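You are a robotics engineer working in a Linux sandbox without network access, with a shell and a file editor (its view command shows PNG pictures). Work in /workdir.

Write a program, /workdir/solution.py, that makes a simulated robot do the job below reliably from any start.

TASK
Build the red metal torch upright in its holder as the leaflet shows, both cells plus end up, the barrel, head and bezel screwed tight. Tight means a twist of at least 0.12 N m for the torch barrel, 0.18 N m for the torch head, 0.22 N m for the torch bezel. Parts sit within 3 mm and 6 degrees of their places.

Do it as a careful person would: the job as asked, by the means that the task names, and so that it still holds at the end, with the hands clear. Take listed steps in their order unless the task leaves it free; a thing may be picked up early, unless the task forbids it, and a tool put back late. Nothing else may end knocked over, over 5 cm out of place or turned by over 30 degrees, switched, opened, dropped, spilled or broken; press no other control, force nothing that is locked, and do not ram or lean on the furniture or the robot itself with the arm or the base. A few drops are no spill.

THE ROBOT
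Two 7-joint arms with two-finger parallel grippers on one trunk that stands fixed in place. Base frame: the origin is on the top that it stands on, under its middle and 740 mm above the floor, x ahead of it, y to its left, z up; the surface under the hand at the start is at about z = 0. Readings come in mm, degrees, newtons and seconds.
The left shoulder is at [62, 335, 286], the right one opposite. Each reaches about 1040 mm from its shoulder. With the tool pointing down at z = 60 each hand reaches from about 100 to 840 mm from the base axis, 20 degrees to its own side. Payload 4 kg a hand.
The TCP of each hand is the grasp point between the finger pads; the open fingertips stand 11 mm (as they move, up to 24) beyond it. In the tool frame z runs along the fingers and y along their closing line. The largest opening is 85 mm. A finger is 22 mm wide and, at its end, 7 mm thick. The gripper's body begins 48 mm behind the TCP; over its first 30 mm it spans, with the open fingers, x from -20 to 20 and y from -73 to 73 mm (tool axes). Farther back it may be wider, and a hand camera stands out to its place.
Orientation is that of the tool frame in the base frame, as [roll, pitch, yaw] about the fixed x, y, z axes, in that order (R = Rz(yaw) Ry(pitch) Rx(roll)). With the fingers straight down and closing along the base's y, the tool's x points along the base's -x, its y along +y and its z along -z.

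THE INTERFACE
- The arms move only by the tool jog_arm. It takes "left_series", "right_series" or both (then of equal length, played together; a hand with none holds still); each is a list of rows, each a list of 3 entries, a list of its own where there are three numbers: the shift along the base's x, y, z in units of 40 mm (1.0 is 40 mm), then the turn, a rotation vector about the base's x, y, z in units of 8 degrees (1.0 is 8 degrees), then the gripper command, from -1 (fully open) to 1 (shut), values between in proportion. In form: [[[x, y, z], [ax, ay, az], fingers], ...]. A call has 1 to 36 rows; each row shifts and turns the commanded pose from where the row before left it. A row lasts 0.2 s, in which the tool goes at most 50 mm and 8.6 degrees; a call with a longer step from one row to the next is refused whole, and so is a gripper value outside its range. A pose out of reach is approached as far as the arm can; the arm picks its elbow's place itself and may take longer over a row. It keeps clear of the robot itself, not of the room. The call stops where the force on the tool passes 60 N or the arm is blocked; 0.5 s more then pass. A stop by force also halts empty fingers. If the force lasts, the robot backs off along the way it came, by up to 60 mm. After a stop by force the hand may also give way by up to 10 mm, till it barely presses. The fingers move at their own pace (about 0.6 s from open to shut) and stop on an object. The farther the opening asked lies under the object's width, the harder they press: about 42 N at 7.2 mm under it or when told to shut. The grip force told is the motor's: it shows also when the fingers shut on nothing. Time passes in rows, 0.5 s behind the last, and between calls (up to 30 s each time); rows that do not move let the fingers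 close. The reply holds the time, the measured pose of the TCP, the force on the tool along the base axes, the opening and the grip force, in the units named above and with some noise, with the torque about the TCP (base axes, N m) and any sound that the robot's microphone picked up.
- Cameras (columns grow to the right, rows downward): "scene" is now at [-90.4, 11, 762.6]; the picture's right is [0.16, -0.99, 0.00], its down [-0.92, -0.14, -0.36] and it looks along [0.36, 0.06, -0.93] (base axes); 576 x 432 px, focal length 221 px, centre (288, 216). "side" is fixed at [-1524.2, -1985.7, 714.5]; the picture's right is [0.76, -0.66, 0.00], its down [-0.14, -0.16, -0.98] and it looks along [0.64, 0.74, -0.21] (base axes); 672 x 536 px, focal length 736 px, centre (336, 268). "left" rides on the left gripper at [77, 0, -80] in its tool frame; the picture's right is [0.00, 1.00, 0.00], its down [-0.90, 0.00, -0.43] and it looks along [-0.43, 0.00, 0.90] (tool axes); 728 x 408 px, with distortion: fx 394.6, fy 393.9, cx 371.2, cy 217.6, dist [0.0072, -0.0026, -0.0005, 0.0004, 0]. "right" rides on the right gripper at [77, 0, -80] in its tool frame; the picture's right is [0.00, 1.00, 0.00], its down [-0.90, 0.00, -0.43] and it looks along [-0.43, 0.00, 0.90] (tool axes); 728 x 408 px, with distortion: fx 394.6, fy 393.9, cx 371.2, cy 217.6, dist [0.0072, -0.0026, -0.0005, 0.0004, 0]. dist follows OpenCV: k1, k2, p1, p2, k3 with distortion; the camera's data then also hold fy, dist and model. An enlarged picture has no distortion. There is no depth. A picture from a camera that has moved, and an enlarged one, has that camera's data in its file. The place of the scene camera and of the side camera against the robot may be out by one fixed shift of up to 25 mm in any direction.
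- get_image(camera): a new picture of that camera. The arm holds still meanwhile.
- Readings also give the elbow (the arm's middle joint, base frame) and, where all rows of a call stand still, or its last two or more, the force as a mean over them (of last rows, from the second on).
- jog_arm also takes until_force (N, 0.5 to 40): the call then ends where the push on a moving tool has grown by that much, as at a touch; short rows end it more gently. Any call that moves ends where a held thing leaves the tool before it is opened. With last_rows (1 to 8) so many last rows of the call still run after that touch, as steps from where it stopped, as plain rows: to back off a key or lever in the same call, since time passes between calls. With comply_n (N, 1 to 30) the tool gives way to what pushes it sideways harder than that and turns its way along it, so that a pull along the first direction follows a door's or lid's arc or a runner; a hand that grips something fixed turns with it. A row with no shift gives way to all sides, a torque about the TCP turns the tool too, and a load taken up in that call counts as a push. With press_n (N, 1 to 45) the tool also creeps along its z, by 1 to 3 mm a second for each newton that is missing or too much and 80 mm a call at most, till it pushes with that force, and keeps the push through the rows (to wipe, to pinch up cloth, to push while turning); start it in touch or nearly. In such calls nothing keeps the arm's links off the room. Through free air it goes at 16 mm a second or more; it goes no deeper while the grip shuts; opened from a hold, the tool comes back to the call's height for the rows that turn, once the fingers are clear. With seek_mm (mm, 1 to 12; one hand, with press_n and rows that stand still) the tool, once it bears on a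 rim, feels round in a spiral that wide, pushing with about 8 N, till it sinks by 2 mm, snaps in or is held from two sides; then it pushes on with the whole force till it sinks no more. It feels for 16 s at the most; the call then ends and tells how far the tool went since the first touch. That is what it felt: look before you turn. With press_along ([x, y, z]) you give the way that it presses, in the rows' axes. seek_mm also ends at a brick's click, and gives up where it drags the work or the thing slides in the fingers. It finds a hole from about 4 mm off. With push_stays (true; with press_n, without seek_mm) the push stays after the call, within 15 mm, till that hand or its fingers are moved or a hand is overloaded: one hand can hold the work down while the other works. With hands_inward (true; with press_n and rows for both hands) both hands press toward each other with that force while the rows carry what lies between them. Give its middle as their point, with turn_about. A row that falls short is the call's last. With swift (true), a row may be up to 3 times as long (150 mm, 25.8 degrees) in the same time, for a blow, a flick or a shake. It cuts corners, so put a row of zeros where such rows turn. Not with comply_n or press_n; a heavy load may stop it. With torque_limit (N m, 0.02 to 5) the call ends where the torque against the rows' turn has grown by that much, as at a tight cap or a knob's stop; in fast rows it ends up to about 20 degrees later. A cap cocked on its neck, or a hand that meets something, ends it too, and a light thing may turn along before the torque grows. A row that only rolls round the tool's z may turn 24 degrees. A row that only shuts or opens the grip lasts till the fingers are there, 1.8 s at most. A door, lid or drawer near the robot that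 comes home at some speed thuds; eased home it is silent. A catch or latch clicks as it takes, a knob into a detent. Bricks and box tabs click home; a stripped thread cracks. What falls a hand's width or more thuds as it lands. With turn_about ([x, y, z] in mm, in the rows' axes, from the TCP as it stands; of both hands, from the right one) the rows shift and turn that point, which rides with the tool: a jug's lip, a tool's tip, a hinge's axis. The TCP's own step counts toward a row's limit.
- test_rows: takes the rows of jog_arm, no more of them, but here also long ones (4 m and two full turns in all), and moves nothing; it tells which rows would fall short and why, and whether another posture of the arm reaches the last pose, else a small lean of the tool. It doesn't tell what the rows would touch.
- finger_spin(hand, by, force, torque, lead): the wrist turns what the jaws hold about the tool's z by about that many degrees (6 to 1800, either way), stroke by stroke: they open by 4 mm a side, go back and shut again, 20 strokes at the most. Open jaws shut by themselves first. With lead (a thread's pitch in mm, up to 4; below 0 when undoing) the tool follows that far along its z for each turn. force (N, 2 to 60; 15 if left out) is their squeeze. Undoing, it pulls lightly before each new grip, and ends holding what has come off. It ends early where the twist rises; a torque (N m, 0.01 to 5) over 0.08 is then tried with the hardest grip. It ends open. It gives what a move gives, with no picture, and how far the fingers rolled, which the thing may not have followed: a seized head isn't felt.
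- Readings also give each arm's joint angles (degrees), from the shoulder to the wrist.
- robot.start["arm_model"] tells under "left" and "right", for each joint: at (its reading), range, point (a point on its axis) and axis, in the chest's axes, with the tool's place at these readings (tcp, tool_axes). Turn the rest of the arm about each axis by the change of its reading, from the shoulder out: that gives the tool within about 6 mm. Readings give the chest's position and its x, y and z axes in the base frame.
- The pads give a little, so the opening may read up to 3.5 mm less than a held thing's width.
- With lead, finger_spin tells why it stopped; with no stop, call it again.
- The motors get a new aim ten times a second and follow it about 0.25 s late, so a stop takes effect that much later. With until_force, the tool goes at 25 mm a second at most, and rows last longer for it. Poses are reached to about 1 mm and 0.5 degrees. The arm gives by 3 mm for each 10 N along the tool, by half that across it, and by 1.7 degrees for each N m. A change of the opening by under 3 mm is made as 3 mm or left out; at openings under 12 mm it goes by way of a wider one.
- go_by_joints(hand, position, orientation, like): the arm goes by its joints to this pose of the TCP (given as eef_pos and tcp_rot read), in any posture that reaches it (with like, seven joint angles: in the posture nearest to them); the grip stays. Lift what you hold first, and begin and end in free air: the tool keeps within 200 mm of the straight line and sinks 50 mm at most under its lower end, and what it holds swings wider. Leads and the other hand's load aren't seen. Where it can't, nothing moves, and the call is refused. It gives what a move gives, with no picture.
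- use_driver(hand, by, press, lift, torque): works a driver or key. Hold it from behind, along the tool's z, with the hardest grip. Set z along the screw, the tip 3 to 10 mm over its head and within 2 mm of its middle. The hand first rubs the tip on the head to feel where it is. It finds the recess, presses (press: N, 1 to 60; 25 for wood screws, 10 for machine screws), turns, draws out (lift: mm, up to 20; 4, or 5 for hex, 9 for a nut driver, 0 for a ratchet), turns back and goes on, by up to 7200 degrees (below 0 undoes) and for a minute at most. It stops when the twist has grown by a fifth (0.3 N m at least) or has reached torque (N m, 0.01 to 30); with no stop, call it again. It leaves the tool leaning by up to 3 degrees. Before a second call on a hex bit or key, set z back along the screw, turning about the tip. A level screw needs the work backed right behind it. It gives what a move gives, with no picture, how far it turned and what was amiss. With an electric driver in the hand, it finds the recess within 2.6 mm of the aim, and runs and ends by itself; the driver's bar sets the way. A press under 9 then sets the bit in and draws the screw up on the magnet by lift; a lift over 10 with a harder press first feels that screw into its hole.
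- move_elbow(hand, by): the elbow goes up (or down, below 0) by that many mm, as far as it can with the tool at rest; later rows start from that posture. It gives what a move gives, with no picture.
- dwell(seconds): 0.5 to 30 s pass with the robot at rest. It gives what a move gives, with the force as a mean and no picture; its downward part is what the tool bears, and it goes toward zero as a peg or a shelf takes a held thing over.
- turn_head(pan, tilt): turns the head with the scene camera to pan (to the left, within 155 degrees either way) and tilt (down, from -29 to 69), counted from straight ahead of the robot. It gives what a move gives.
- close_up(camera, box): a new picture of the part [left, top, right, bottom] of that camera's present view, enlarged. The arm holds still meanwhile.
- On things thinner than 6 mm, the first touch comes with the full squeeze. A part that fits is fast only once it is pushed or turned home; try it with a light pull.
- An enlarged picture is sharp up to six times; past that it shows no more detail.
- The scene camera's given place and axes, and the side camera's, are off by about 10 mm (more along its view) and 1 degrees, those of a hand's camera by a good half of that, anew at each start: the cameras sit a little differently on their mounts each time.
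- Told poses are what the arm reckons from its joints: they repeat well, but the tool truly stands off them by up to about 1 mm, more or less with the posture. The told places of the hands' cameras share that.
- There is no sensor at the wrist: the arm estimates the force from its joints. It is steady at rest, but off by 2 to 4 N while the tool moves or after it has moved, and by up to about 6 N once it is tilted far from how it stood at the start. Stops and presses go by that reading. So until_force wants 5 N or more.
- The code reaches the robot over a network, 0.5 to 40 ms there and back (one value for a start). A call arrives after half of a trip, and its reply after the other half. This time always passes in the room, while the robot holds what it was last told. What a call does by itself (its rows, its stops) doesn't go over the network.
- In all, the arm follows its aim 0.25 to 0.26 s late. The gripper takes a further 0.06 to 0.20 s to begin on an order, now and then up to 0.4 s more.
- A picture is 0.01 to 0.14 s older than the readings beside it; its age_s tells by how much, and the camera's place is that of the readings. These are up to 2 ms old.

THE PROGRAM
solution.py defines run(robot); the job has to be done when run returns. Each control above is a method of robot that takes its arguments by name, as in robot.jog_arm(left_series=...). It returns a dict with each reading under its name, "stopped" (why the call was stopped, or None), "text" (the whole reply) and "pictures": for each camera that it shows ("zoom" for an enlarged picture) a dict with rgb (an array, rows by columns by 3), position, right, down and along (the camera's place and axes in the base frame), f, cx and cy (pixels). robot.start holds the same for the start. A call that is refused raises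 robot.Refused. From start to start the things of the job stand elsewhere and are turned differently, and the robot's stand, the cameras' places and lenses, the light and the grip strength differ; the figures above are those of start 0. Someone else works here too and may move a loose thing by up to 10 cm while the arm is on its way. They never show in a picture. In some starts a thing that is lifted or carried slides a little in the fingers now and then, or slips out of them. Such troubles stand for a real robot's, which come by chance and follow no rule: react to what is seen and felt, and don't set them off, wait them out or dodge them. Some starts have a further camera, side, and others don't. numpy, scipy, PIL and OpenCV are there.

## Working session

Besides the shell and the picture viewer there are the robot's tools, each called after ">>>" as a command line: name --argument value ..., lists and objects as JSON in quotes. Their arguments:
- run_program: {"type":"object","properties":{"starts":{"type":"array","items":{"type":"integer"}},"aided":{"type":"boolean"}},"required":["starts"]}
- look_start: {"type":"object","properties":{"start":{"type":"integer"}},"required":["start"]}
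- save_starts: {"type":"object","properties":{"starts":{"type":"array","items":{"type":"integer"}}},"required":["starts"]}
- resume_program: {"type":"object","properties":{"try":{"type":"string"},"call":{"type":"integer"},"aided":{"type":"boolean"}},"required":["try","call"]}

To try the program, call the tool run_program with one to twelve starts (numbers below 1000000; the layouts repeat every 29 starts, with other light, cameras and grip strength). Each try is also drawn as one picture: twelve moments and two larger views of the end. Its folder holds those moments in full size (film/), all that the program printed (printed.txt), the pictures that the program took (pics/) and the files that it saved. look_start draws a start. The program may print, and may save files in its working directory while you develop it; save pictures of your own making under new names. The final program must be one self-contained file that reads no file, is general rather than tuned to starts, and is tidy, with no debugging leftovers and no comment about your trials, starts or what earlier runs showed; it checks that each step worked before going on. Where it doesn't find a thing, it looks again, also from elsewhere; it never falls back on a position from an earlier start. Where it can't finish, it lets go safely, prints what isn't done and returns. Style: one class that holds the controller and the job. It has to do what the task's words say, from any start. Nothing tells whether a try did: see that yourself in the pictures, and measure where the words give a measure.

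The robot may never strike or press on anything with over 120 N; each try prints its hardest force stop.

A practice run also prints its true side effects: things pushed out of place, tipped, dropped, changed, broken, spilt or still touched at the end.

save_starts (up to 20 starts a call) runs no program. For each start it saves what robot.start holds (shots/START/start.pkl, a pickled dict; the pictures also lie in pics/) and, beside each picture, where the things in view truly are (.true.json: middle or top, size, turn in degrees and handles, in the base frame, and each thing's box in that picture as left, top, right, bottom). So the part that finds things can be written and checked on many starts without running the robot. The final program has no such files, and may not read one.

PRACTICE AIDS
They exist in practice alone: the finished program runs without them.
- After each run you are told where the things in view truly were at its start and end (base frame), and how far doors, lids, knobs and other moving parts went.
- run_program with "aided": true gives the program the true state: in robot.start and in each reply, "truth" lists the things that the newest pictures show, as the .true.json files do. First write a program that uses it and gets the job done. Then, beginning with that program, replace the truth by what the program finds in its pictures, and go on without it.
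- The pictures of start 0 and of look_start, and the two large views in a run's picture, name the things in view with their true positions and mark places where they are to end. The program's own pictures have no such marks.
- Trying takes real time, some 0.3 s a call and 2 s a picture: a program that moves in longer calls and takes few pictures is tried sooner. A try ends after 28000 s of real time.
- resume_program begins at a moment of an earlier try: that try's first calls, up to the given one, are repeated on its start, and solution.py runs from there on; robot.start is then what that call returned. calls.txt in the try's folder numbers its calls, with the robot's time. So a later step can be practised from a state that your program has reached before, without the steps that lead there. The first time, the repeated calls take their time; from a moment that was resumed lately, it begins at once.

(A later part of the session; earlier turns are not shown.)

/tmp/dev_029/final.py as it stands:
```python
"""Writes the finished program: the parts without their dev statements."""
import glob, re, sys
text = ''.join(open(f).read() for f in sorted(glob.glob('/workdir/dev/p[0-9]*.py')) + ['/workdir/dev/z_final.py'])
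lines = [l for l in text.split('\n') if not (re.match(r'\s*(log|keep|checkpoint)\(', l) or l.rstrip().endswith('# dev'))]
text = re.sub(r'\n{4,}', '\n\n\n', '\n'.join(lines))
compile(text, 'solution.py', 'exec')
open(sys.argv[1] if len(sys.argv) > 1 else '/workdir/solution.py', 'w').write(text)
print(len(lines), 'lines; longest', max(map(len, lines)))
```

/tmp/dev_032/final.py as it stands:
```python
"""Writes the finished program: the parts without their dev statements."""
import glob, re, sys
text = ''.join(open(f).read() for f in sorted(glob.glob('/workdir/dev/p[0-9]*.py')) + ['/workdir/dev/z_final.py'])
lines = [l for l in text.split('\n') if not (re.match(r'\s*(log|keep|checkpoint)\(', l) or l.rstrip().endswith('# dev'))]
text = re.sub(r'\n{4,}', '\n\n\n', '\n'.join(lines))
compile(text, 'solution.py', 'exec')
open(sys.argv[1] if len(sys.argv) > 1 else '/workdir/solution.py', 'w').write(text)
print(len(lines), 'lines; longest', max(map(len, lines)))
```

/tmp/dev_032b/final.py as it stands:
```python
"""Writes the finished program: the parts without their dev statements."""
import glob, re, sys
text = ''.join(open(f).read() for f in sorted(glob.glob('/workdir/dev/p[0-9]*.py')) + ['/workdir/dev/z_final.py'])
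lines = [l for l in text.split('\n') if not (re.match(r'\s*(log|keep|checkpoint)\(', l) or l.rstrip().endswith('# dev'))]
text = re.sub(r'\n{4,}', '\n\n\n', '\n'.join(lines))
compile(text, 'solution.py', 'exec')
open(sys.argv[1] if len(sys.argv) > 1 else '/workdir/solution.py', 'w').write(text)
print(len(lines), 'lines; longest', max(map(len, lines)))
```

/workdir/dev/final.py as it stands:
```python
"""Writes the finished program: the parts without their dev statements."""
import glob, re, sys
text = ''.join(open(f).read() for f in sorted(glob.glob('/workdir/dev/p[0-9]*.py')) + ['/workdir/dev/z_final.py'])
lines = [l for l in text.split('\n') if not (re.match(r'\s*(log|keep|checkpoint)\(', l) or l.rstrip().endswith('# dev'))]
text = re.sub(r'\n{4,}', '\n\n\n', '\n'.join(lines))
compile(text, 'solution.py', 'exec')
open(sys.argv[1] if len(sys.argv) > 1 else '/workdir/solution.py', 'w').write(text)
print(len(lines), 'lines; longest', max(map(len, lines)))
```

```bash
cd /workdir; python3 dev/final.py /tmp/final.py; sed -n 1,560p /tmp/final.py
```

```text
1964 lines; longest 132
"""Builds the metal torch in its holder, in the leaflet's order. Lengths are in mm, angles in degrees."""
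import functools
import warnings
from types import SimpleNamespace as Record

import cv2
import numpy as np
from scipy import ndimage
from scipy.optimize import least_squares
from scipy.spatial.transform import Rotation

# A level tool has many equal sets of roll, pitch and yaw; any of them will do.
warnings.filterwarnings("ignore", "Gimbal lock")

UP = np.array([0.0, 0.0, 1.0])
HANDS = ("left", "right")
OTHER = {"left": "right", "right": "left"}


class Setback(Exception):
    """A step did not work; it may be tried again."""


class Refusal(Setback):
    """The robot did not take a call."""


# A fit or a search that breaks down on a poor picture counts as a setback too.
FAULTS = (Setback, ValueError, IndexError, cv2.error)


# ---------------------------------------------------------------- geometry

def unit(v):
    return v / (np.linalg.norm(v, axis=-1, keepdims=True) + 1e-12)


def turns(axis, degrees):
    """Rotation matrices about one unit axis, for an angle or an array of them."""
    a = np.radians(degrees)[..., None, None]
    x, y, z = axis
    k = np.array([[0, -z, y], [z, 0, -x], [-y, x, 0]])
    return np.eye(3) + np.sin(a) * k + (1 - np.cos(a)) * (k @ k)


def tool_frame(yaw, tilt):
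    """Fingers down and closing level, the camera's side toward yaw, the tips swung that way by tilt."""
    return turns(UP, yaw) @ np.diag([1.0, -1.0, -1.0]) @ turns([0, 1, 0], tilt)


def grid(*axes):
    """Every combination of the given values, as one flat array for each."""
    return [a.ravel() for a in np.meshgrid(*[np.asarray(a, float) for a in axes], indexing="ij")]


def cylinder(foot, top, radius):
    foot, top = np.array(foot, float), np.array(top, float)
    return np.r_[(foot + top) / 2, unit(top - foot), np.linalg.norm(top - foot) / 2, radius]


def cylinder_distance(points, cylinders):
    """Signed distance from each point to the nearest of the cylinders."""
    best = np.full(points.shape[:-1], 1e4, np.float32)
    for c in np.float32(cylinders):
        d = points - c[:3]
        along = d @ c[3:6]
        across = np.sqrt(np.maximum(np.einsum("...i,...i", d, d) - along ** 2, 0)) - c[7]
        along = np.abs(along) - c[6]
        outside = np.hypot(np.maximum(along, 0), np.maximum(across, 0))
        best = np.minimum(best, outside + np.minimum(np.maximum(along, across), 0))
    return best


# ---------------------------------------------------------------- the arms

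def arm_from(model, chest):
    """The arm's joints with all readings at zero, in the base frame."""
    R, t = np.eye(3), np.zeros(3)
    points, axes = [], []
    for point, axis, at in zip(model["point"], model["axis"], model["at"]):
        point, axis = np.array(point), unit(np.array(axis))
        points.append(R @ point + t + chest)
        axes.append(np.round(R @ axis))
        back = turns(axis, -at)
        t, R = R @ (point - back @ point) + t, R @ back
    points, tcp = np.array(points), R @ np.array(model["tcp"]) + t + chest
    low, high = np.array(model["range"], float).T
    return Record(points=points, axes=np.array(axes), tcp=tcp, low=low, high=high,
                  tool=np.round(R @ np.array(model["tool_axes"]).T), shoulder=np.r_[points[0, :2], points[1, 2]],
                  upper=points[3, 2] - points[1, 2], fore=points[5, 2] - points[3, 2], hand=tcp[2] - points[5, 2])


def forward(arm, q):
    """TCP, tool axes, joint points and joint axes for each row of joint angles."""
    q = np.atleast_2d(q)
    R, t = np.tile(np.eye(3), (len(q), 1, 1)), np.zeros((len(q), 3))
    points, axes = [], []
    for k in range(7):
        points.append(R @ arm.points[k] + t)
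        axes.append(R @ arm.axes[k])
        R = R @ turns(arm.axes[k], q[:, k])
        t = points[-1] - R @ arm.points[k]
    return R @ arm.tcp + t, R @ arm.tool, np.stack(points, 1), np.stack(axes, 1)


def follow(arm, q, p, R, steps=3):
    """The least joint motion from q to the poses, as a jog makes it; NaN where they are out of reach."""
    lost = np.isnan(q[:, 0])
    q = np.nan_to_num(q)
    for step in range(steps + 1):
        at, frame, points, axes = forward(arm, q)
        off = np.hstack([(p - at) / 300, Rotation.from_matrix(R @ frame.transpose(0, 2, 1)).as_rotvec()])
        if step < steps:
            J = np.concatenate([np.cross(axes, at[:, None] - points) / 300, axes], 2)
            gain = np.linalg.solve(J.transpose(0, 2, 1) @ J + 1e-5 * np.eye(6), off[..., None])
            q = q + np.clip(np.degrees((J @ gain)[..., 0]), -25, 25)
    q[lost | (np.linalg.norm(off, axis=1) > 0.002) | (joint_room(arm, q) < 0)] = np.nan
    return q


def joint_room(arm, q):
    """Degrees left to the nearest joint limit, beyond a reserve."""
    return (np.minimum(q - arm.low, arm.high - q) - [8, 8, 8, 3, 8, 3, 6]).min(-1)


def ball_joint(R, small):
    """Angles about z, y and z that make R, with the one at index small within a quarter turn."""
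    a = np.degrees(np.stack([np.arctan2(R[:, 1, 2], R[:, 0, 2]), np.arccos(np.clip(R[:, 2, 2], -1, 1)),
                             np.arctan2(R[:, 2, 1], -R[:, 2, 0])], 1))
    return np.where(np.abs(a[:, [small]]) > 90, a * [1, -1, 1] + [180, 0, 180], a)


def inverse(arm, p, R, swivel):
    """Joint angles for the poses with the elbow up, swung sideways by swivel; NaN where out of reach."""
    d = p - arm.hand * R[:, :, 2] - arm.shoulder
    n, d = np.clip(np.linalg.norm(d, axis=1), 200, arm.upper + arm.fore - 1), unit(d)
    up = unit(UP - d * d[:, 2:])
    side, s = np.cross(up, d), np.radians(swivel)[:, None]
    up, side = np.cos(s) * up + np.sin(s) * side, np.cos(s) * side - np.sin(s) * up
    lift = np.arccos((arm.upper ** 2 + n ** 2 - arm.fore ** 2) / (2 * arm.upper * n))[:, None]
    bend = 180 - np.degrees(np.arccos((arm.upper ** 2 + arm.fore ** 2 - n ** 2) / (2 * arm.upper * arm.fore)))
    z = np.cos(lift) * d + np.sin(lift) * up
    upper = np.stack([np.cross(side, z), side, z], 2)
    wrist = (upper @ turns([0, 1, 0], bend)).transpose(0, 2, 1) @ R @ arm.tool.T
    q = np.hstack([ball_joint(upper, 2), bend[:, None], ball_joint(wrist, 0)])
    return follow(arm, (q * arm.axes.sum(1) + 180) % 360 - 180, p, R, 4)


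def tip_length(width):
    """How far the fingertips stand beyond the TCP at this opening."""
    return np.sqrt(57.15 ** 2 - (width / 2 - 5) ** 2) - 32.2


def finger_balls(width):
    """Balls (x, y, z, radius) in the tool frame that fill the two finger pads."""
    tip, y = tip_length(width), width / 2
    return np.array([(x, side * (y + r), tip - back, r) for side in (-1, 1)
                     for back, r, xs in ((3.7, 3.7, (-7.5, 0, 7.5)), (11, 4, (-7.5, 0, 7.5)),
                                         (20, 6, (-6, 6)), (31, 7, (-6, 6))) for x in xs])


def body_balls(width):
    """Balls that fill the gripper's linkage and body, its camera and the wrist."""
    tip, y = tip_length(width), width / 2
    balls = [(79, 0, -93, 25), (-41, 0, -88, 23), (-41, 0, -110, 23), (0, 0, -105, 42), (0, 0, -140, 42),
             (0, 0, -175, 42), (0, 0, -215, 43), (0, 0, -260, 52)]
    for side in (-1, 1):
        balls += [(55, side * 20, -148, 31), (0, side * 18, -69, 23), (0, side * 52, -68, 22),
                  (0, side * (y + 54) / 2, (tip - 112) / 2, 22)]
        balls += [(x, side * (y + 19), tip - 45, 14) for x in (-6, 6)]
    return np.array(balls, float)


def link_balls(points):
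    """Centres (for each posture) and radii of balls that fill the upper arm and the forearm."""
    shoulder, elbow, wrist = points[:, [1]], points[:, [3]], points[:, [5]]
    upper, fore = np.linspace(0, 1, 8)[:, None], np.linspace(0, 1, 7)[1:, None]
    centres = np.concatenate([shoulder + upper * (elbow - shoulder), elbow + fore * (wrist - elbow)], 1)
    return centres, np.array([64, 58, 50, 50, 50, 50, 58, 64, 56, 48, 44, 44, 46, 56.0])


PARKED = np.array([0, -8, 0, 32, 0, 95, 0.0])
MAST = [cylinder((0, 0, 0), (0, 0, 85), 54), cylinder((-10, 0, 100), (-165, 0, 740), 18),
        cylinder((-165, 0, 700), (-165, 0, 950), 110)]
MAST += [cylinder((x, 0, 82), (x, 0, 120), 39) for x in (-88, -45, 0, 42)]


# ---------------------------------------------------------------- pictures

def picture_from(shot):
    axes = Rotation.from_matrix(np.array([shot["right"], shot["down"], shot["along"]], float).T).as_matrix()
    return Record(rgb=np.ascontiguousarray(shot["rgb"], np.uint8), at=np.array(shot["position"], float), axes=axes,
                  focal=np.array([shot["f"], shot.get("fy", shot["f"])], float),
                  centre=np.array([shot["cx"], shot["cy"]], float) - 0.5,
                  dist=np.array(shot.get("dist", np.zeros(5)), float))


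def project(picture, points):
    """Pixel (column, row) of each base point; far outside the picture for what lies behind the camera."""
    d = (points - picture.at) @ picture.axes
    x, y = (np.clip(d[..., k] / np.maximum(d[..., 2], 1e-3), -3, 3) for k in (0, 1))
    if picture.dist.any():
        k1, k2, p1, p2, k3 = picture.dist
        r = np.minimum(x * x + y * y, 2)
        x, y = x * k + 2 * p1 * x * y + p2 * (r + 2 * x * x), y * k + p1 * (r + 2 * y * y) + 2 * p2 * x * y
    return np.stack([x, y], -1) * picture.focal + picture.centre


def in_frame(picture, pixels, border=0):
    return ((pixels >= border) & (pixels <= np.array(picture.rgb.shape[1::-1]) - 1 - border)).all(-1)


def sample(image, pixels):
    """The image's values at a two-dimensional array of pixels."""
    return cv2.remap(image, np.float32(pixels), None, cv2.INTER_LINEAR, borderMode=cv2.BORDER_REPLICATE)


def tints(rgb):
    """Red against green, blue against green and brightness, as logarithms."""
    r, g, b = np.moveaxis(np.log(np.float32(rgb) + 12), -1, 0)
    return np.stack([r - g, b - g, g], -1)


def mat_tint(rgb):
    """The tints of the green mat in this picture, or None if it shows none."""
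    t = tints(rgb[::4, ::4]).reshape(-1, 3)
    t = t[(t[:, 0] + t[:, 1] < -0.45) & (t[:, 1] < 0) & (t[:, 1] - t[:, 0] > -0.15) & (t[:, 2] > 4)]
    return np.median(t, 0) if len(t) > 200 else None


def is_mat(t):
    """Where tints, taken against the mat's, are those of the mat in light or shade."""
    shade = np.minimum(t[..., 2], 0)
    return (np.abs(t[..., 0] + 0.06 * shade) < 0.13) & (np.abs(t[..., 1]) < 0.1) & (t[..., 2] > -1.0)


def screened(eye, points, balls):
    """Which points are hidden from the eye by any of the balls (x, y, z, radius)."""
    rays = np.float32(points.reshape(-1, 3) - eye)
    length = np.linalg.norm(rays, axis=1)
    to_ball = np.float32(balls[:, :3] - eye)
    along = np.clip((rays / length[:, None]) @ to_ball.T, 0, length[:, None])
    hidden = ((to_ball ** 2).sum(1) - along ** 2 < balls[:, 3] ** 2) & (along > 0) & (along < length[:, None])
    return hidden.any(1).reshape(points.shape[:-1])


def disc(radius):
    return cv2.getStructuringElement(cv2.MORPH_ELLIPSE, (2 * int(radius) + 1,) * 2)


# ---------------------------------------------------------------- the parts and their shapes

MATERIALS = "mbnckwgrlox"
GRAIN = 0.25


def outline(sides, profile, stretch=1.0):
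    """One piece of a part: a round or many-sided section along a profile 'radius,height,material ...'.

    The profile runs outward along the foot, up the outside and inward over the top. A capital
    material marks a corner of the profile that shows as a reliable edge."""
    rows = [row.split(",") for row in profile.split()]
    corners, materials = np.array([row[:2] for row in rows], float), [row[2] for row in rows]
    dots = np.int32(np.round(corners / GRAIN))
    skin = np.zeros(dots.max(0)[::-1] + 2, np.uint8)
    solid = cv2.fillPoly(skin.copy(), [dots], 1)
    for a, b, material in zip(dots.tolist(), dots[1:].tolist(), materials):
        cv2.line(skin, a, b, MATERIALS.index(material.lower()))
    depth, nearest = ndimage.distance_transform_edt(skin == 0, return_indices=True)
    return Record(sides=sides, stretch=stretch, corners=corners, materials=materials,
                  chart=solid * (depth > 0) * skin[tuple(nearest)])


PIECES = {
    "holder": [outline(4, "0,0,b 37,0,b 37,7.5,B 0,7.5,b", 54 / 37),
               outline(6, "16.4,8,c 26,8,C 26,22,C 17.6,22,C 16.4,20.3,c 16.4,8,c")],
    "peg": [outline(4, "0,0,c 28,0,c 28,7.5,C 0,7.5,c"), outline(0, "0,7.5,c 12.8,7.5,c 12.8,24,c 11.3,28,c 0,28,c")],
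    "cap": [outline(6, "0,0,k 16,0,K 16,22,K 0,22,k"),
            outline(0, "0,22,x 13.2,22,x 13.2,29.6,w 12,31,W 6,31,G 0,31,g")],
    "barrel": [outline(0, "13.7,0,r 16,0,R 16,24,r 16.5,24,r 16.5,80,r 16,80,r 16,106,X 15.3,106,x 15.3,114,r "
                          "14.5,116,R 13.7,116,R 13.7,0,r")],
    "cell": [outline(0, "0,0,w 13.1,0,N 13.1,32,W 13.1,47.7,w 12.4,48.5,W 3.3,48.5,w 3.3,50,w 0,50,w")],
    "led": [outline(0, "0,0,o 12.6,0,O 13.3,1,o 13.3,6,o 14.6,6,o 14.6,11.4,G 13.9,12,g 10.1,12.3,W 2.8,12.3,g "
                       "2.3,14,g 0,14,g")],
    "head": [outline(0, "15.7,0,k 19,0,K 19.3,13,k 19,13,k 23.5,29,k 23.5,32,k 22.2,32.5,x 22.1,40,K 21.4,42,K "
                        "19.9,42,K 18,28,k 10,20,k 15.7,18,k 15.7,0,k")],
    "reflector": [outline(0, "3.9,0,X 8.5,0,X 19.1,20,X 21.65,20,x 21.65,23,W 17.4,23,X 3.9,2,x 3.9,0,x")],
    "lens": [outline(0, "0,0,l 15.5,0,l 17,5,l 21.7,5,L 21.7,10,L 0,10,l")],
    "bezel": [outline(0, "22.5,0,r 25.5,0,R 25.8,13,r 25.5,16.5,r 24.3,20,R 19,20,R 19,17,r 22.5,17,r 22.5,0,r")],
}
HEIGHT = {name: max(piece.corners[:, 1].max() for piece in pieces) for name, pieces in PIECES.items()}
WIDTH = {name: 2 * pieces[0].corners[:, 0].max() for name, pieces in PIECES.items()}
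RADIUS = {**{name: width / 2 for name, width in WIDTH.items()}, "holder": 65.5, "peg": 39.6, "cap": 18.5}


def thing_at(name, at, R=np.eye(3)):
    """A part with the middle of its foot at this place and its axis along the third column of R."""
    return Record(name=name, at=np.array(at, float), R=np.array(R))


def changed(record, **fields):
    return Record(**{**vars(record), **fields})


def on_axis(thing, share):
    return thing.at + thing.R[:, 2] * HEIGHT[thing.name] * share


def span(name):
    """The radius of a ball round the part's middle that holds it."""
    return np.hypot(RADIUS[name], HEIGHT[name] / 2)


def thing_cylinders(thing):
    """Cylinders that take up the thing's room."""
    found = []
    for piece in PIECES[thing.name]:
        (_, foot), (r, top) = piece.corners.min(0), piece.corners.max(0)
        posts = [(0, 0, top, r * (1.15 if piece.sides == 6 else 1))]
        if piece.sides == 4:
            long, bolts = r * piece.stretch, 4 * (thing.name == "holder")
            posts = [(0, s * (long - r), top, r) for s in (-1, 1)]
            posts += [(x, y, top + bolts, 11) for x in (10 - r, r - 10) for y in (10 - long, long - 10)]
        found += [cylinder(thing.at + thing.R @ (x, y, foot), thing.at + thing.R @ (x, y, z), radius)
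                  for x, y, z, radius in posts]
    return found


def section(piece, count):
    """Points round a piece of radius 1, and the level outward normals there."""
    a = (np.arange(count) + 0.5) * 2 * np.pi / count
    face = np.round(a * piece.sides / (2 * np.pi)) * 2 * np.pi / piece.sides if piece.sides else a
    points = np.c_[np.cos(a), piece.stretch * np.sin(a), 0 * a] / np.cos(a - face)[:, None]
    return points, np.c_[np.cos(face), np.sin(face), 0 * a]


def pierce(thing, origins, directions, stride=0.6):
    """The material that each ray meets first in the thing; 0 where it misses."""
    origins, directions = np.float32((origins - thing.at) @ thing.R), np.float32(directions @ thing.R)
    nearest = (([0, 0, HEIGHT[thing.name] / 2] - origins) * directions).sum(1, keepdims=True)
    along = np.float32(np.maximum(nearest + np.arange(-span(thing.name), span(thing.name), stride), 0.8))
    x, y, z = (origins[..., [k]] + along * directions[:, [k]] for k in range(3))
    met = np.zeros(x.shape, np.uint8)
    for piece in PIECES[thing.name]:
        faces = np.arange(piece.sides // 2) * 2 * np.pi / max(piece.sides, 1)
        r = np.max([np.abs(np.cos(a) * x + np.sin(a) / piece.stretch * y) for a in faces], 0) if piece.sides else np.hypot(x, y)
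        met = np.maximum(met, cv2.remap(piece.chart, np.float32(r / GRAIN), z / GRAIN, cv2.INTER_NEAREST))
    return met[np.arange(len(met)), (met > 0).argmax(1)]


def edges(thing, picture, others=()):
    """Points on the thing's edges that the picture shows and the edges' directions, in the thing's frame."""
    eye = (picture.at - thing.at) @ thing.R
    points, directions = [], []
    for piece in PIECES[thing.name]:
        ring, out = section(piece, 72)
        rises = unit(np.diff(piece.corners, axis=0))
        for k, ((r, z), material) in enumerate(zip(piece.corners, piece.materials)):
            if material.isupper():
                rim = r * ring + z * UP
                seen = np.any([((eye - rim) * (rise[1] * out - rise[0] * UP)).sum(1) > 0
                               for rise in rises[max(k - 1, 0):k + 1]], 0)
                points.append(rim[seen])
                directions.append(np.cross(UP, out[seen]))
            if k < len(rises) and not piece.sides and rises[k, 1] > 0.5 and piece.corners[k + 1, 1] > z + 3:
                end = piece.corners[k + 1]
                lean = (r + (eye[2] - z) * rises[k, 0] / rises[k, 1]) / (np.hypot(*eye[:2]) + 1e-6)
                for turn in (-np.arccos(lean), np.arccos(lean)) if abs(lean) < 1 else ():
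                    side = turns(UP, np.degrees(turn)) @ unit(eye * [1, 1, 0])
                    length = (end[1] - z) * np.hypot(*unit(eye - z * UP)[:2])
                    line = np.linspace(piece.corners[k], end, int(length / 1.5) + 3)[1:-1]
                    points.append(line[:, :1] * side + line[:, 1:] * UP)
                    directions.append(np.tile(rises[k, 0] * side + rises[k, 1] * UP, (len(line), 1)))
    points, directions = np.vstack(points), np.vstack(directions)
    if not len(points):
        return points, directions
    placed = points @ thing.R.T + thing.at
    seen = in_frame(picture, project(picture, placed), 3) & ~screened(picture.at, placed, picture.screens)
    for solid in (thing, *others):
        seen &= pierce(solid, placed, unit(picture.at - placed)) == 0
    return points[seen], directions[seen]


def nudged(thing, x, frame=np.eye(3)):
    """The thing shifted along and turned about the frame's axes, round its top."""
    turn, top = Rotation.from_rotvec(frame @ x[3:], degrees=True).as_matrix(), on_axis(thing, 1)
    return changed(thing, at=top + turn @ (thing.at - top) + frame @ x[:3], R=turn @ thing.R)


def spun(thing, degrees):
    """The thing turned about the vertical through its middle."""
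    turn, middle = turns(UP, degrees), on_axis(thing, 0.5)
    return changed(thing, at=middle + turn @ (thing.at - middle), R=turn @ thing.R)


def misses(camera, thing, match):
    """How far the thing's edges lie from the matched ones, softened for outliers, in units of their scatter."""
    pixels = project(camera, match.points @ thing.R.T + thing.at)
    miss = ((pixels - match.pixels) * match.normals).sum(1) / match.scatter
    return miss / (1 + miss ** 2) ** 0.25


def fit_edges(picture, thing, sigma, search=3.0, frame=np.eye(3), others=()):
    """Refines a thing's pose on its edges in the picture, sought up to search away.

    sigma holds how far it may be shifted along and turned about the frame's axes. The result is a
    copy of the thing, whose 'fit' is the share of its edges that were found."""
    points, directions = edges(thing, picture, others)
    if len(points) < 30:
        return changed(thing, fit=0.0)
    scale = picture.focal[0] / np.linalg.norm(on_axis(thing, 1) - picture.at)
    image = cv2.GaussianBlur(np.sqrt(np.float32(picture.rgb) + 4), (0, 0), max(0.6, 0.1 * scale))
    x, sigma, step = np.zeros(6), np.array(sigma, float), max(0.3, 0.06 * scale)

    def pixels_at(y, local=points):
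        pose = nudged(thing, y, frame)
        return project(picture, local @ pose.R.T + pose.at)

    def contrast(reach):
        """Edge strength across each edge point, out to reach either way."""
        pixels = pixels_at(x)
        normals = unit(pixels_at(x, points + 0.1 * directions) - pixels) @ [[0, 1], [-1, 0]]
        offsets = np.arange(-int(reach / step) - 2, int(reach / step) + 3) * step
        colours = sample(image, pixels[:, None] + offsets[:, None] * normals[:, None])
        strength = np.linalg.norm(colours[:, 4:] - colours[:, :-4], axis=2)
        return pixels, normals, offsets[2:-2], strength / (strength + 0.8)

    if search:
        pixels, normals, offsets, strength = contrast(1.6 * search * scale + 2)
        shifts = np.c_[tuple(grid(*[np.linspace(-search, search, int(8 * search) + 1) * scale] * 2))]
        index = np.clip(np.round((normals @ shifts.T - offsets[0]) / step).astype(int), 0, len(offsets) - 1)
        goal = pixels + shifts[np.take_along_axis(ndimage.maximum_filter1d(strength, 5), index, 1).sum(0).argmax()]
        x = least_squares(lambda y: np.r_[(pixels_at(y) - goal).ravel() / scale, y / sigma], x).x
    for window in (1.5, 1.0, 0.7, 0.5, 0.4):
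        reach = max(window * scale, 1.6)
        pixels, normals, offsets, strength = contrast(reach)
        peak = (strength[:, 1:-1] >= strength[:, :-2]) & (strength[:, 1:-1] >= strength[:, 2:])
        merit = peak * strength[:, 1:-1] * (1 - 0.5 * (offsets[1:-1] / reach) ** 2)
        found, offset = merit.max(1) > 0.2, offsets[1:-1][merit.argmax(1)]
        match = Record(points=points[found], pixels=(pixels + offset[:, None] * normals)[found],
                       normals=normals[found], scatter=max(0.12 * scale, 0.3))
        x = least_squares(lambda y: np.r_[misses(picture, nudged(thing, y, frame), match) / 4, y / sigma],
                          x, max_nfev=12).x
    fitted = nudged(thing, x, frame)
    strength = merit.max(1)[found] * (np.abs(misses(picture, fitted, match)) < 1.5)
    return changed(fitted, match=match, fit=np.clip((strength - 0.2) / 0.3, 0, 1).sum() / len(points))


def shifted_camera(camera, x):
    """The camera moved along and turned about its own axes."""
    return changed(camera, at=camera.at + camera.axes @ x[:3],
                   axes=camera.axes @ Rotation.from_rotvec(x[3:], degrees=True).as_matrix())


def adjust_views(thing, sigma, frame, sightings, mount):
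    """The shift of a hand's camera and the thing's pose that best explain (picture, match) pairs of it.

    sigma is as for fit_edges, and mount tells likewise how far the camera may sit from its known place."""
    spread = np.r_[mount, sigma, np.tile([0.4, 0.4, 0.4, 0.06, 0.06, 0.06], len(sightings))]

    def residuals(x):
        rows = (x * spread).reshape(-1, 6)
        pose = nudged(thing, rows[1], frame)
        return np.concatenate([x] + [misses(shifted_camera(picture, rows[0] + own), pose, match) / 4
                                     for (picture, match), own in zip(sightings, rows[2:])])

    rows = (least_squares(residuals, np.zeros(len(spread)), max_nfev=40).x * spread).reshape(-1, 6)
    return rows[0], nudged(thing, rows[1], frame)


def upright(thing):
    return thing.R[2, 2] > 0.95


def on_end(thing):
    """Whether the part stands upright or upside down."""
    return abs(thing.R[2, 2]) > 0.95


def lowest(thing):
    """The height of the part's lowest point."""
    r, z = np.vstack([piece.corners for piece in PIECES[thing.name]]).T
    return thing.at[2] + (z * thing.R[2, 2] - r * np.hypot(*thing.R[:2, 2])).min()


def lean_of(thing):
    """The angle between the part's axis and the vertical."""
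    return np.degrees(np.arccos(np.clip(thing.R[2, 2], -1, 1)))


def doubts(thing, across, rise, lean):
    """The sigma and frame for a fit of a thing whose place, height and lean are in doubt by this much."""
    if on_end(thing):
        return [across, across, rise, lean, lean, 5 if PIECES[thing.name][0].sides else 0.01], np.eye(3)
    return [across, across, rise, 0.01, lean, 5], turns(UP, np.degrees(np.arctan2(thing.R[1, 2], thing.R[0, 2])))


def best_fit(picture, thing, doubt, search, others):
    """The best of the edge fits that start from the poses with which the thing's own may be confused."""
    sigma, frame = doubts(thing, *doubt)
    guesses = [spun(thing, spin) for spin in (range(-28, 30, 7) if thing.name == "cap" else (0, -6, 6) if sigma[5] > 1 else (0,))]
    if not on_end(thing) and search > 5:
        guesses = [changed(guess, at=guess.at + shift * guess.R[:, 2]) for guess in guesses for shift in (0, -8, 8)]
    fits = [fit_edges(picture, guess, sigma, search, frame, others) for guess in guesses]
    return fit_edges(picture, max(fits, key=lambda fit: fit.fit), sigma, 0, frame, others)


def joint_fit(pictures, thing, search, others):
    """The pose of a thing that may lean or lie high, from several pictures together."""
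    seen = max((best_fit(picture, thing, (5, 2, 2), search, others) for picture in pictures), key=lambda fit: fit.fit)
    for reach, doubt in ((4, (5, 5, 5)), (1, (3, 3, 3)), (0, (0.5, 0.5, 0.2))):
        sigma, frame = doubts(seen, *doubt)
        fits = [fit_edges(picture, seen, np.minimum(sigma, [5, 5, 2, 2, 2, 2]), reach, frame, others) for picture in pictures]
        sightings = [(picture, fit.match) for picture, fit in zip(pictures, fits) if fit.fit > 0.35]
        seen = adjust_views(seen, sigma, frame, sightings, np.full(6, 1e-3))[1]
    return changed(seen, fit=np.mean([fit.fit for fit in fits]))


def fit_mount(pictures, holder, others):
    """The shift of a hand's camera and the holder's pose, from pictures of the holder from all round it."""
    def fitted(picture, shift, guess, search):
        return fit_edges(shifted_camera(picture.told, shift), guess, [15, 15, 3, 0.3, 0.3, 5], search, others=others)

    fits = [max((fitted(picture, np.r_[0, 0, back, 0, 0, 0], spun(holder, spin), 24)
                 for back in range(-28, 29, 7) for spin in (-6, 0, 6)), key=lambda fit: fit.fit) for picture in pictures]
    for search in (10, 3, 1):
        sightings = [(picture.told, fit.match) for picture, fit in zip(pictures, fits) if fit.fit > 0.6]
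        shift, holder = adjust_views(holder, *doubts(holder, 15, 0.01, 0.01), sightings, [6, 6, 10, 0.6, 0.6, 0.6])
        fits = [fitted(picture, shift, holder, search) for picture in pictures]
    if sum(fit.fit > 0.6 and apart(fit, holder) < 2 for fit in fits) < 4:
        raise Setback("the holder is not clear enough in the %s hand's pictures" % pictures[0].hand)
    return shift, holder


# ---------------------------------------------------------------- finding the parts by their colours

PITCH = 1.5
PLANE = 12.0
# For each material: its tints against the mat's, and how widely they spread.
COLOURS = {
    "m": ((0.02, 0.01, -0.15), (0.06, 0.04, 0.30)),  # mat
    "b": ((0.23, 0.24, -0.20), (0.09, 0.05, 0.25)),  # blue
    "n": ((0.00, 0.18, -0.45), (0.25, 0.08, 0.35)),  # navy
    "c": ((0.49, 0.10, 0.35), (0.05, 0.04, 0.28)),  # cream
    "k": ((0.20, 0.09, -1.40), (0.20, 0.09, 0.45)),  # black
    "w": ((0.46, 0.16, 0.35), (0.05, 0.04, 0.25)),  # white
    "g": ((0.58, -0.30, 0.20), (0.12, 0.28, 0.30)),  # gold
    "r": ((1.60, 0.16, -1.05), (0.40, 0.08, 0.38)),  # red
    "l": ((0.32, 0.13, 0.10), (0.04, 0.03, 0.10)),  # clear
    "o": ((0.40, -0.45, -0.35), (0.25, 0.35, 0.40)),  # gold that mirrors the mat
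    "x": ((0.44, 0.15, 0.05), (0.07, 0.04, 0.40)),  # silver
}


def evidence(rgb, tint):
    """For each material, how much likelier it makes these colours than mat or clutter do (a logarithm)."""
    t, odds = tints(rgb) - tint, {}
    for material, (mean, spread) in COLOURS.items():
        off = ((t - np.float32(mean)) / np.float32(spread)) ** 2
```

```bash
cd /workdir; sed -n 560,900p /tmp/final.py
```

```text
        off = ((t - np.float32(mean)) / np.float32(spread)) ** 2
        odds[material] = np.minimum(np.exp(-0.5 * off.sum(-1)) * 0.15 / np.prod(spread), 8)
    # Red metal may mirror or lie in deep shade; gold and the lens may shine.
    odds["r"] = np.maximum(odds["r"], 5 * ((t[..., 0] > 0.62) & (np.abs(t[..., 1] - 0.13) < 0.19)))
    odds["g"] = np.maximum(odds["g"], 8 * (rgb[..., :2].min(-1) > 240))
    odds["l"] = np.maximum(odds["l"], odds["x"] / 4)
    return np.log((0.3 + np.array([odds[material] for material in MATERIALS])) / (1 + odds["m"] / 2))


def likeness(picture, thing, tint, others=()):
    """The evidence that the picture's colours give for the thing at its pose: the mean, and one that favours small patches."""
    ball = np.random.default_rng(0).uniform(-1, 1, (1500, 3)) * [RADIUS[thing.name], RADIUS[thing.name], HEIGHT[thing.name] / 2]
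    points = on_axis(thing, 0.5) + ball @ thing.R.T
    pixels, materials = project(picture, points), pierce(thing, picture.at[None], unit(points - picture.at))
    seen = (materials > 0) & in_frame(picture, pixels) & ~screened(picture.at, points, picture.screens)
    for other in others:
        seen &= pierce(other, points, unit(picture.at - points)) == 0
    if seen.sum() < 30:
        return 0.0, 0.0
    materials = materials[seen]
    odds = evidence(sample(picture.rgb, pixels[None, seen])[0], tint)[materials, np.arange(len(materials))]
    return odds.mean(), np.average(odds, weights=np.bincount(materials)[materials] ** -0.6)


def resting(name, lie, spin, middle=(0, 0, 0)):
    """A part on the bench with its axis turned from upright by lie, toward the heading spin."""
    thing = thing_at(name, np.zeros(3), turns(UP, spin) @ turns([0, 1, 0], lie))
    return changed(thing, at=np.r_[(middle - on_axis(thing, 0.5))[:2], -lowest(thing)])


def propped(thing, spin):
    """The part as it might be with one side up on a plate or another part, leaning further toward the heading spin."""
    tilted = thing_at(thing.name, np.zeros(3), turns(turns(UP, spin)[:, 1], 14) @ thing.R)
    return changed(tilted, at=np.r_[(on_axis(thing, 0.5) - on_axis(tilted, 0.5))[:2], -lowest(tilted)])


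def lies(name):
    """How far from upright the part's axis may come to rest."""
    return 0, *{"reflector": (56,), "head": (81,), "cap": (90, 109)}.get(name, (90,)), 180


def end_for_end(thing):
    if on_end(thing):
        return changed(thing, at=on_axis(thing, 1), R=thing.R @ turns([0, 1, 0], 180))
    return spun(thing, 180)


def spins(name, lie):
    sides = PIECES[name][0].sides
    return range(0, 360 if lie % 180 else 180 if name == "holder" else 360 // sides if sides else 1, 15)


@functools.lru_cache(maxsize=None)
def stencil(name, lie, spin, slant, height):
    """A resting part and a rim of mat round it, seen from above its x axis and cast on the level PLANE.

    Gives a sample of places (in steps of PITCH), their materials, and the area that each stands for."""
    thing = resting(name, lie, spin)
    eye = height * np.array([np.tan(np.radians(slant)), 0, 1])
    middle = eye + (on_axis(thing, 0.5) - eye) * (height - PLANE) / (height - on_axis(thing, 0.5)[2])
    pitch = PITCH * (2 if span(name) > 40 else 1)
    steps = np.arange(-1, 1, pitch / (1.5 * span(name) + 8)) * (1.5 * span(name) + 8)
    places = np.c_[tuple(grid(steps, steps, [0]))] + middle
    met = pierce(thing, eye[None], unit(places - eye), 0.9)
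    away = pitch * ndimage.distance_transform_edt(met.reshape(len(steps), -1) == 0).ravel()
    chosen = np.random.default_rng(0).permutation(np.flatnonzero((away == 0) | (np.abs(away - 5.2) < 3)))
    return places[chosen[:600], :2] / PITCH, met[chosen[:600]].astype(int), pitch ** 2 * max(len(chosen) / 600, 1)


def spot_things(picture, kinds):
    """The resting parts of these kinds (name, lie) that the picture shows.

    Each has a 'fit', the mean evidence on it, lessened where its colours go on beyond it."""
    tint, reach = mat_tint(picture.rgb), picture.at[2]
    if tint is None:
        return []
    steps = np.arange(-reach - 120, reach + 120, PITCH)
    plane = np.stack(np.meshgrid(picture.at[0] + steps, picture.at[1] + steps, [PLANE], indexing="ij"), -1)[:, :, 0]
    pixels = project(picture, plane)
    shown = in_frame(picture, pixels, 2)
    coarse = shown[::3, ::3].copy()
    coarse[coarse] = ~screened(picture.at, plane[::3, ::3][coarse], picture.screens + [0, 0, 0, 2])
    shown &= np.kron(coarse, np.ones((3, 3), bool))[:len(steps), :len(steps)]
    rgb = sample(cv2.GaussianBlur(picture.rgb, (0, 0), 0.3 * picture.focal[0] / reach + 0.1), pixels)[shown]
    odds, mat = np.zeros((len(MATERIALS),) + shown.shape, np.float32), np.zeros(shown.shape, np.float32)
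    odds[:, shown], mat[shown] = evidence(rgb, tint), is_mat(tints(rgb) - tint)
    away = plane[..., :2] - picture.at[:2]
    seeds = (cv2.blur(shown - mat, (35, 35)) > 0.12) & (cv2.blur(mat, (75, 75)) > 0.08) & shown
    seeds = 2 * np.argwhere((seeds & (np.linalg.norm(away, axis=2) < reach))[::2, ::2])
    tiles = (seeds // int(reach / 8 / PITCH)) @ [1000, 1]
    height, found = int(1.3 ** round(np.log(reach) / np.log(1.3))), []
    for tile in np.unique(tiles):
        cells = seeds[tiles == tile] @ [len(steps), 1]
        x, y = -away.reshape(-1, 2)[cells].mean(0)
        azimuth, slant = np.degrees(np.arctan2(y, x)), np.degrees(np.arctan2(np.hypot(x, y), reach))
        turn = turns(UP, azimuth)[:2, :2].T
        for name, lie in kinds:
            tried = []
            for spin in spins(name, lie):
                places, materials, area = stencil(name, lie, spin, 5 * round(slant / 5), height)
                offsets = np.round(places @ turn).astype(int) @ [len(steps), 1]
                weights, index = np.where(materials, 1, 0.4), offsets + materials * shown.size
                few = cells[np.argsort(-odds.take(cells[:, None] + index[:50], mode="clip") @ weights[:50])[:10]]
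                scores = odds.take(few[:, None] + index, mode="clip") @ weights * area
                tried.append((scores.max(), spin, few[scores.argmax()], offsets, materials))
            score, spin, cell, offsets, materials = max(tried, key=lambda entry: entry[0])
            body, rim, materials = cell + offsets[materials > 0], cell + offsets[materials == 0], materials[materials > 0]
            seen = shown.take(body, mode="clip").mean()
            fit = odds.take(body + materials * shown.size, mode="clip").mean() / max(seen, 0.8)
            if fit > 0.4 and seen > 0.6 and mat.take(rim, mode="clip").mean() > 0.25:
                thing = resting(name, lie, spin + azimuth, plane.reshape(-1, 3)[cell])
                found.append((score, changed(thing, fit=fit), body, rim, np.bincount(materials) / len(body)))
    claimed, kept = np.zeros(shown.shape, bool), []
    for _, thing, body, rim, shares in sorted(found, key=lambda entry: -entry[0]):
        if claimed.take(body, mode="clip").mean() < 0.4:
            own = np.zeros(shown.shape, np.uint8)
            own.put(body, 1, mode="clip")
            claimed |= (cv2.morphologyEx(own, cv2.MORPH_CLOSE, disc(4)) > 0) & (odds[np.flatnonzero(shares)].max(0) > 0)
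            alike = odds[np.flatnonzero(shares > 0.25)].max(0) > 0.3
            kept.append((thing, rim[(alike | ~shown).take(rim, mode="clip")], len(rim)))
    return [changed(thing, fit=thing.fit * (1 - (1 - 0.6 * claimed.take(beyond, mode="clip")).sum() / count) ** 2)
            for thing, beyond, count in kept]


def shows(picture, thing):
    """Whether the thing's place is in the picture, unscreened and seen steeply enough to be spotted."""
    middle = on_axis(thing, 0.5)
    return bool(in_frame(picture, project(picture, middle), 20) and unit(picture.at - middle)[2] > 0.73
                and not screened(picture.at, middle[None], picture.screens + [0, 0, 0, 3])[0])


def apart(a, b):
    return np.linalg.norm((on_axis(a, 0.5) - on_axis(b, 0.5))[:2])


def coincide(a, b):
    """Whether two things seem to be in the same place. The barrel may be on the peg."""
    return apart(a, b) < 22 and {a.name, b.name} != {"barrel", "peg"}


def gather(pictures, kinds):
    """The parts that the pictures agree on, surest first; 'fit' is the mean over the pictures that show their place."""
    groups = []
    for thing in sorted((t for picture in pictures for t in spot_things(picture, kinds)), key=lambda t: -t.fit):
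        group = next((g for g in groups if g[0].name == thing.name and coincide(g[0], thing)
                      and g[0].R[:, 2] @ thing.R[:, 2] > 0.9), None)
        groups.append([thing]) if group is None else group.append(thing)
    things = []
    for group in groups:
        fits, chances = [t.fit for t in group], sum(shows(picture, group[0]) for picture in pictures)
        shift = np.average([on_axis(t, 0.5) for t in group], 0, fits) - on_axis(group[0], 0.5)
        things.append(changed(group[0], at=group[0].at + shift, fit=sum(fits) / (max(chances, len(fits)) + 0.5)))
    return sorted(things, key=lambda t: -t.fit)


AS_LAID_OUT = [(name, 0) for name in PIECES] + [("barrel", 90)]


# ---------------------------------------------------------------- the bench

CELL = 4.0
TALLEST = 280.0
BENCH = np.stack(np.meshgrid(np.arange(-360, 720, CELL), np.arange(-1000, 1000, CELL), [0.0], indexing="ij"), -1)[:, :, 0]
LEVELS = np.arange(0, TALLEST, 2 * CELL)
LEAFLET = Record(half=210.0, deep=193.0, slope=np.radians(54))


def bench_view(picture):
    """For each cell of the bench: whether the picture shows it, whether as bare mat and whether as paper."""
    pixels, tint = project(picture, BENCH), mat_tint(picture.rgb)
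    shown = in_frame(picture, pixels, 3) & (tint is not None)
    shown[shown] = ~screened(picture.at, BENCH[shown], picture.screens + [0, 0, 0, 3])
    t = sample(tints(picture.rgb) - (0 if tint is None else tint), pixels)
    return shown, shown & is_mat(t), shown & (np.abs(t[..., :2] - (0.47, 0.12)).max(-1) < 0.1) & (t[..., 2] > -0.1)


def find_leaflets(bare, paper):
    """The leaflets' lower edges, from the share of pictures that show each cell as mat and as paper.

    Each is given as its middle and axes: toward its back, along the edge, up."""
    side, found = np.float32(paper - bare), []
    offsets = np.stack(np.meshgrid(*[np.arange(-62, 63) * CELL] * 2, [0.0], indexing="ij"), -1)[:, :, 0]
    best, heading = np.full(side.shape, -1.0), np.zeros(side.shape)
    for yaw in range(360):
        back, along, _ = np.moveaxis(offsets @ turns(UP, yaw), -1, 0)
        within = np.abs(along) < LEAFLET.half
        edge = np.clip(back / CELL, -1, 1) * (np.abs(back) < 14) * within
        ends = np.where(within, 1, -1) * (np.abs(np.abs(along) - LEAFLET.half) < 24) * (np.abs(back - 10) < 10)
        kernel = 0.7 * edge / np.abs(edge).sum() + 0.3 * ends / np.abs(ends).sum()
        score = cv2.filter2D(side, -1, np.float32(kernel), borderType=cv2.BORDER_CONSTANT)
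        heading[score > best], best = yaw, np.maximum(best, score)
    while best.max() > 0.55:
        cell = np.unravel_index(best.argmax(), best.shape)
        found.append(Record(at=BENCH[cell], R=turns(UP, heading[cell]), fit=best.max()))
        best[np.linalg.norm(BENCH - BENCH[cell], axis=-1) < 1.8 * LEAFLET.half] = 0
    return found


def leaflet_distance(points, leaflet):
    """Signed distance to the wedge under a leaflet, or a little less."""
    back, along, up = np.moveaxis((points - leaflet.at) @ leaflet.R, -1, 0)
    face = up * np.cos(LEAFLET.slope) - back * np.sin(LEAFLET.slope)
    sides = np.stack([face, np.abs(along) - LEAFLET.half, back - LEAFLET.deep])
    return np.maximum(np.hypot(*np.maximum(sides[:2], 0)) + np.minimum(sides.max(0), 0), sides[2])


# ---------------------------------------------------------------- the steps, and how the parts are gripped

PLATE = 8.0
LEAD = 1.5
THREAD = 1080.0
FIRM = 0.7
# So many tries, or seconds, without headway end the job.
TRIES, PATIENCE = 16, 2400.0
# For each part in the leaflet's order: the height of its foot where it is let go and where it then rests, the part
# that it is aimed by, and the least twist (N m) that makes it tight. Of the two cells, the upper one is listed.
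STEPS = [Record(name=name, let_go=let_go, rest=rest, guide=guide, twist=twist) for name, let_go, rest, guide, twist in (
    ("cap", 8, 8, "holder", 0), ("barrel", 34.5, 34.5, "cap", 0.12), ("cell", 108, 89, "barrel", 0),
    ("led", 141, 140, "barrel", 0), ("head", 140, 139.5, "led", 0.18), ("reflector", 159.5, 157.5, "head", 0),
    ("lens", 177, 175, "reflector", 0), ("bezel", 173, 172.5, "lens", 0.22))]
GRIP_HEIGHT = {"cap": 15.5, "barrel": 86, "cell": 39, "led": 4.5, "head": 21, "reflector": 18, "lens": 3.5, "bezel": 4}
TURN_HEIGHT = {"barrel": 98, "head": 30.5, "bezel": 13}
# How far from upright a part is let go on its way there, best first: it then lies still or tips the right way.
RELEASE = {"cap": (90, 100), "led": (78, 88, 100), "head": (81, 90, 100), "reflector": (56, 78, 90, 100), "lens": (78, 86)}
SLANTS = (-50, -35, -20, 0, 15, 28, 40)
TILT_COST = {tilt: 1.5 * abs(tilt) + 20 * (tilt < 0) for tilt in (0, 12, 24, -12, 36, -24, 48, -36, 60, -48)}
# The room that the hands leave to the mast and to the arms' bases: as a rule, and for a part that is close by them.
BERTHS = (10, 2)


def grip_opening(name):
    """What the fingers are told to shut to: delicate parts get a light grip."""
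    return WIDTH[name] - 5 if name in ("reflector", "lens") else 0


def convincing(seen):
    """Whether the edges and colours that were measured are those of the part.

    Shiny faces mirror the mat on a standing barrel and on a part that has fallen over, so there edges count for more."""
    if seen.name == "barrel" and upright(seen):
        return seen.fit > 0.48
    if not upright(seen) and seen.fit > 0.72:
        return seen.likeness > -1.1
    return seen.likeness > -0.2 and seen.fit + 0.15 * min(seen.likeness, 1) > 0.6


def sits_at(seen, seat):
    return apart(seen, seat) < 4 and -6 < seen.at[2] - seat.at[2] < 2.5 and lean_of(seen) < (3 if seen.name == "led" else 5)


def grip_at(height, pad, tilt, cost=0, lean=0, roll=0, widths=(0, 0)):
    """A grip with the tool's point 'pad' on the part's axis at this height, and the tool tilted from that axis.

    On a lying part the tool may lean to a side, and be rolled to close along the axis. What the fingers
    then hold measures between the widths."""
    return Record(height=height, pad=np.array(pad, float), tilt=tilt, cost=cost, lean=lean, roll=roll, widths=widths)


def standing_grips(thing):
    name, width = thing.name, WIDTH[thing.name]
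    for tilt, cost in TILT_COST.items():
        sine = np.sin(np.radians(tilt))
        x = -np.clip(25 * sine, -6, 6) * (1 if upright(thing) else 1.5)
        rise = (11 - abs(x)) * abs(sine)
        height = GRIP_HEIGHT[name] + rise if upright(thing) else min(HEIGHT[name] - 0.5, 40) - rise
        yield grip_at(height, (x, 0, tip_length(width - 2)), tilt if upright(thing) else tilt % 360 - 180, cost,
                      widths=(width, width))


def lying_grips(thing):
    name, widths = thing.name, (WIDTH[thing.name], 2 * RADIUS[thing.name])
    tip, length = tip_length(widths[0] - 2), HEIGHT[name]
    for side, share in zip(*grid((1, -1), (0.6, 0.75, 0.4) + (0.9, 0.1) * (name == "barrel"))):
        cost = 10 * (side < 0) + 200 * abs(share - 0.6)
        for slant, floor in zip(*grid(SLANTS, (3, 8))):
            sine, cosine = np.abs([np.sin(np.radians(slant)), np.cos(np.radians(slant))])
            depth = max(4, (on_axis(thing, share)[2] - lowest(thing) - floor - 11 * sine) / cosine)
            yield grip_at(share * length, (0, 0, tip - depth), side * (lean_of(thing) + slant),
                          cost + abs(slant + 35) / 2 + 6 * floor, widths=widths)
        for lean in (-18, 18):
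            yield grip_at(share * length, (0, 0, tip - 4), side * lean_of(thing), cost + 150, lean, widths=widths)
    if name in ("cap", "cell", "head", "bezel"):
        for lean, roll in zip(*grid((0, -20, 20, -40, 40), (90, -90))):
            yield grip_at(length / 2, (0, 0, tip_length(length - 2) - 4), 90, 200 + abs(lean), lean, roll, (length, length))


def grips_on(thing):
    """The grips to carry the part by, best first."""
    return sorted((standing_grips if on_end(thing) else lying_grips)(thing), key=lambda grip: grip.cost)


def turning_grips(name):
    """Grips for screwing, best first, with the part's widest band in the middle of the pads."""
    pad = (0, 0, tip_length(WIDTH[name] - 2) - 12)
    return [grip_at(TURN_HEIGHT[name], pad, tilt, cost) for tilt, cost in TILT_COST.items() if cost < 80]


def azimuths(thing, grip):
    """The sides of the part from which it can be gripped."""
    if not on_end(thing):
        return np.array([180.0 * (grip.tilt < 0) + grip.lean])
    return np.arange(30.0, 390, 60 if thing.name == "cap" else 15)


def tool_poses(thing, grip, sides):
    R = thing.R @ tool_frame(sides, grip.tilt) @ turns(UP, grip.roll)
    return thing.at + grip.height * thing.R[:, 2] - R @ grip.pad, R


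def into_frame(p, R, thing):
    return changed(thing, at=R.T @ (thing.at - p), R=R.T @ thing.R)


def out_of_frame(p, R, thing):
    return changed(thing, at=p + R @ thing.at, R=R @ thing.R)


def filling(thing):
    """Balls (x, y, z, radius) along the thing's axis."""
    radius, height = RADIUS[thing.name], HEIGHT[thing.name]
    end = min(0.7 * radius / height, 0.5)
    return np.array([[*on_axis(thing, share), radius] for share in np.linspace(end, 1 - end, int(height / radius) + 1)])


def level_heading(R):
    """The level direction toward the camera's side of a tool that closes level."""
    return unit(np.cross(UP, R[..., 1]))


# ---------------------------------------------------------------- the job

class TorchJob:
    def __init__(self, robot):
        self.robot = robot
        self.state = robot.start
        self.rng = np.random.default_rng(0)
        self.arms = {h: arm_from(robot.start["arm_model"][h], np.array(robot.start["chest position"])) for h in HANDS}
        self.opening = {h: 85.0 for h in HANDS}
        self.load = {h: None for h in HANDS}
        self.lens, self.correction = {}, {h: np.zeros(6) for h in HANDS}
        for hand in HANDS:
```

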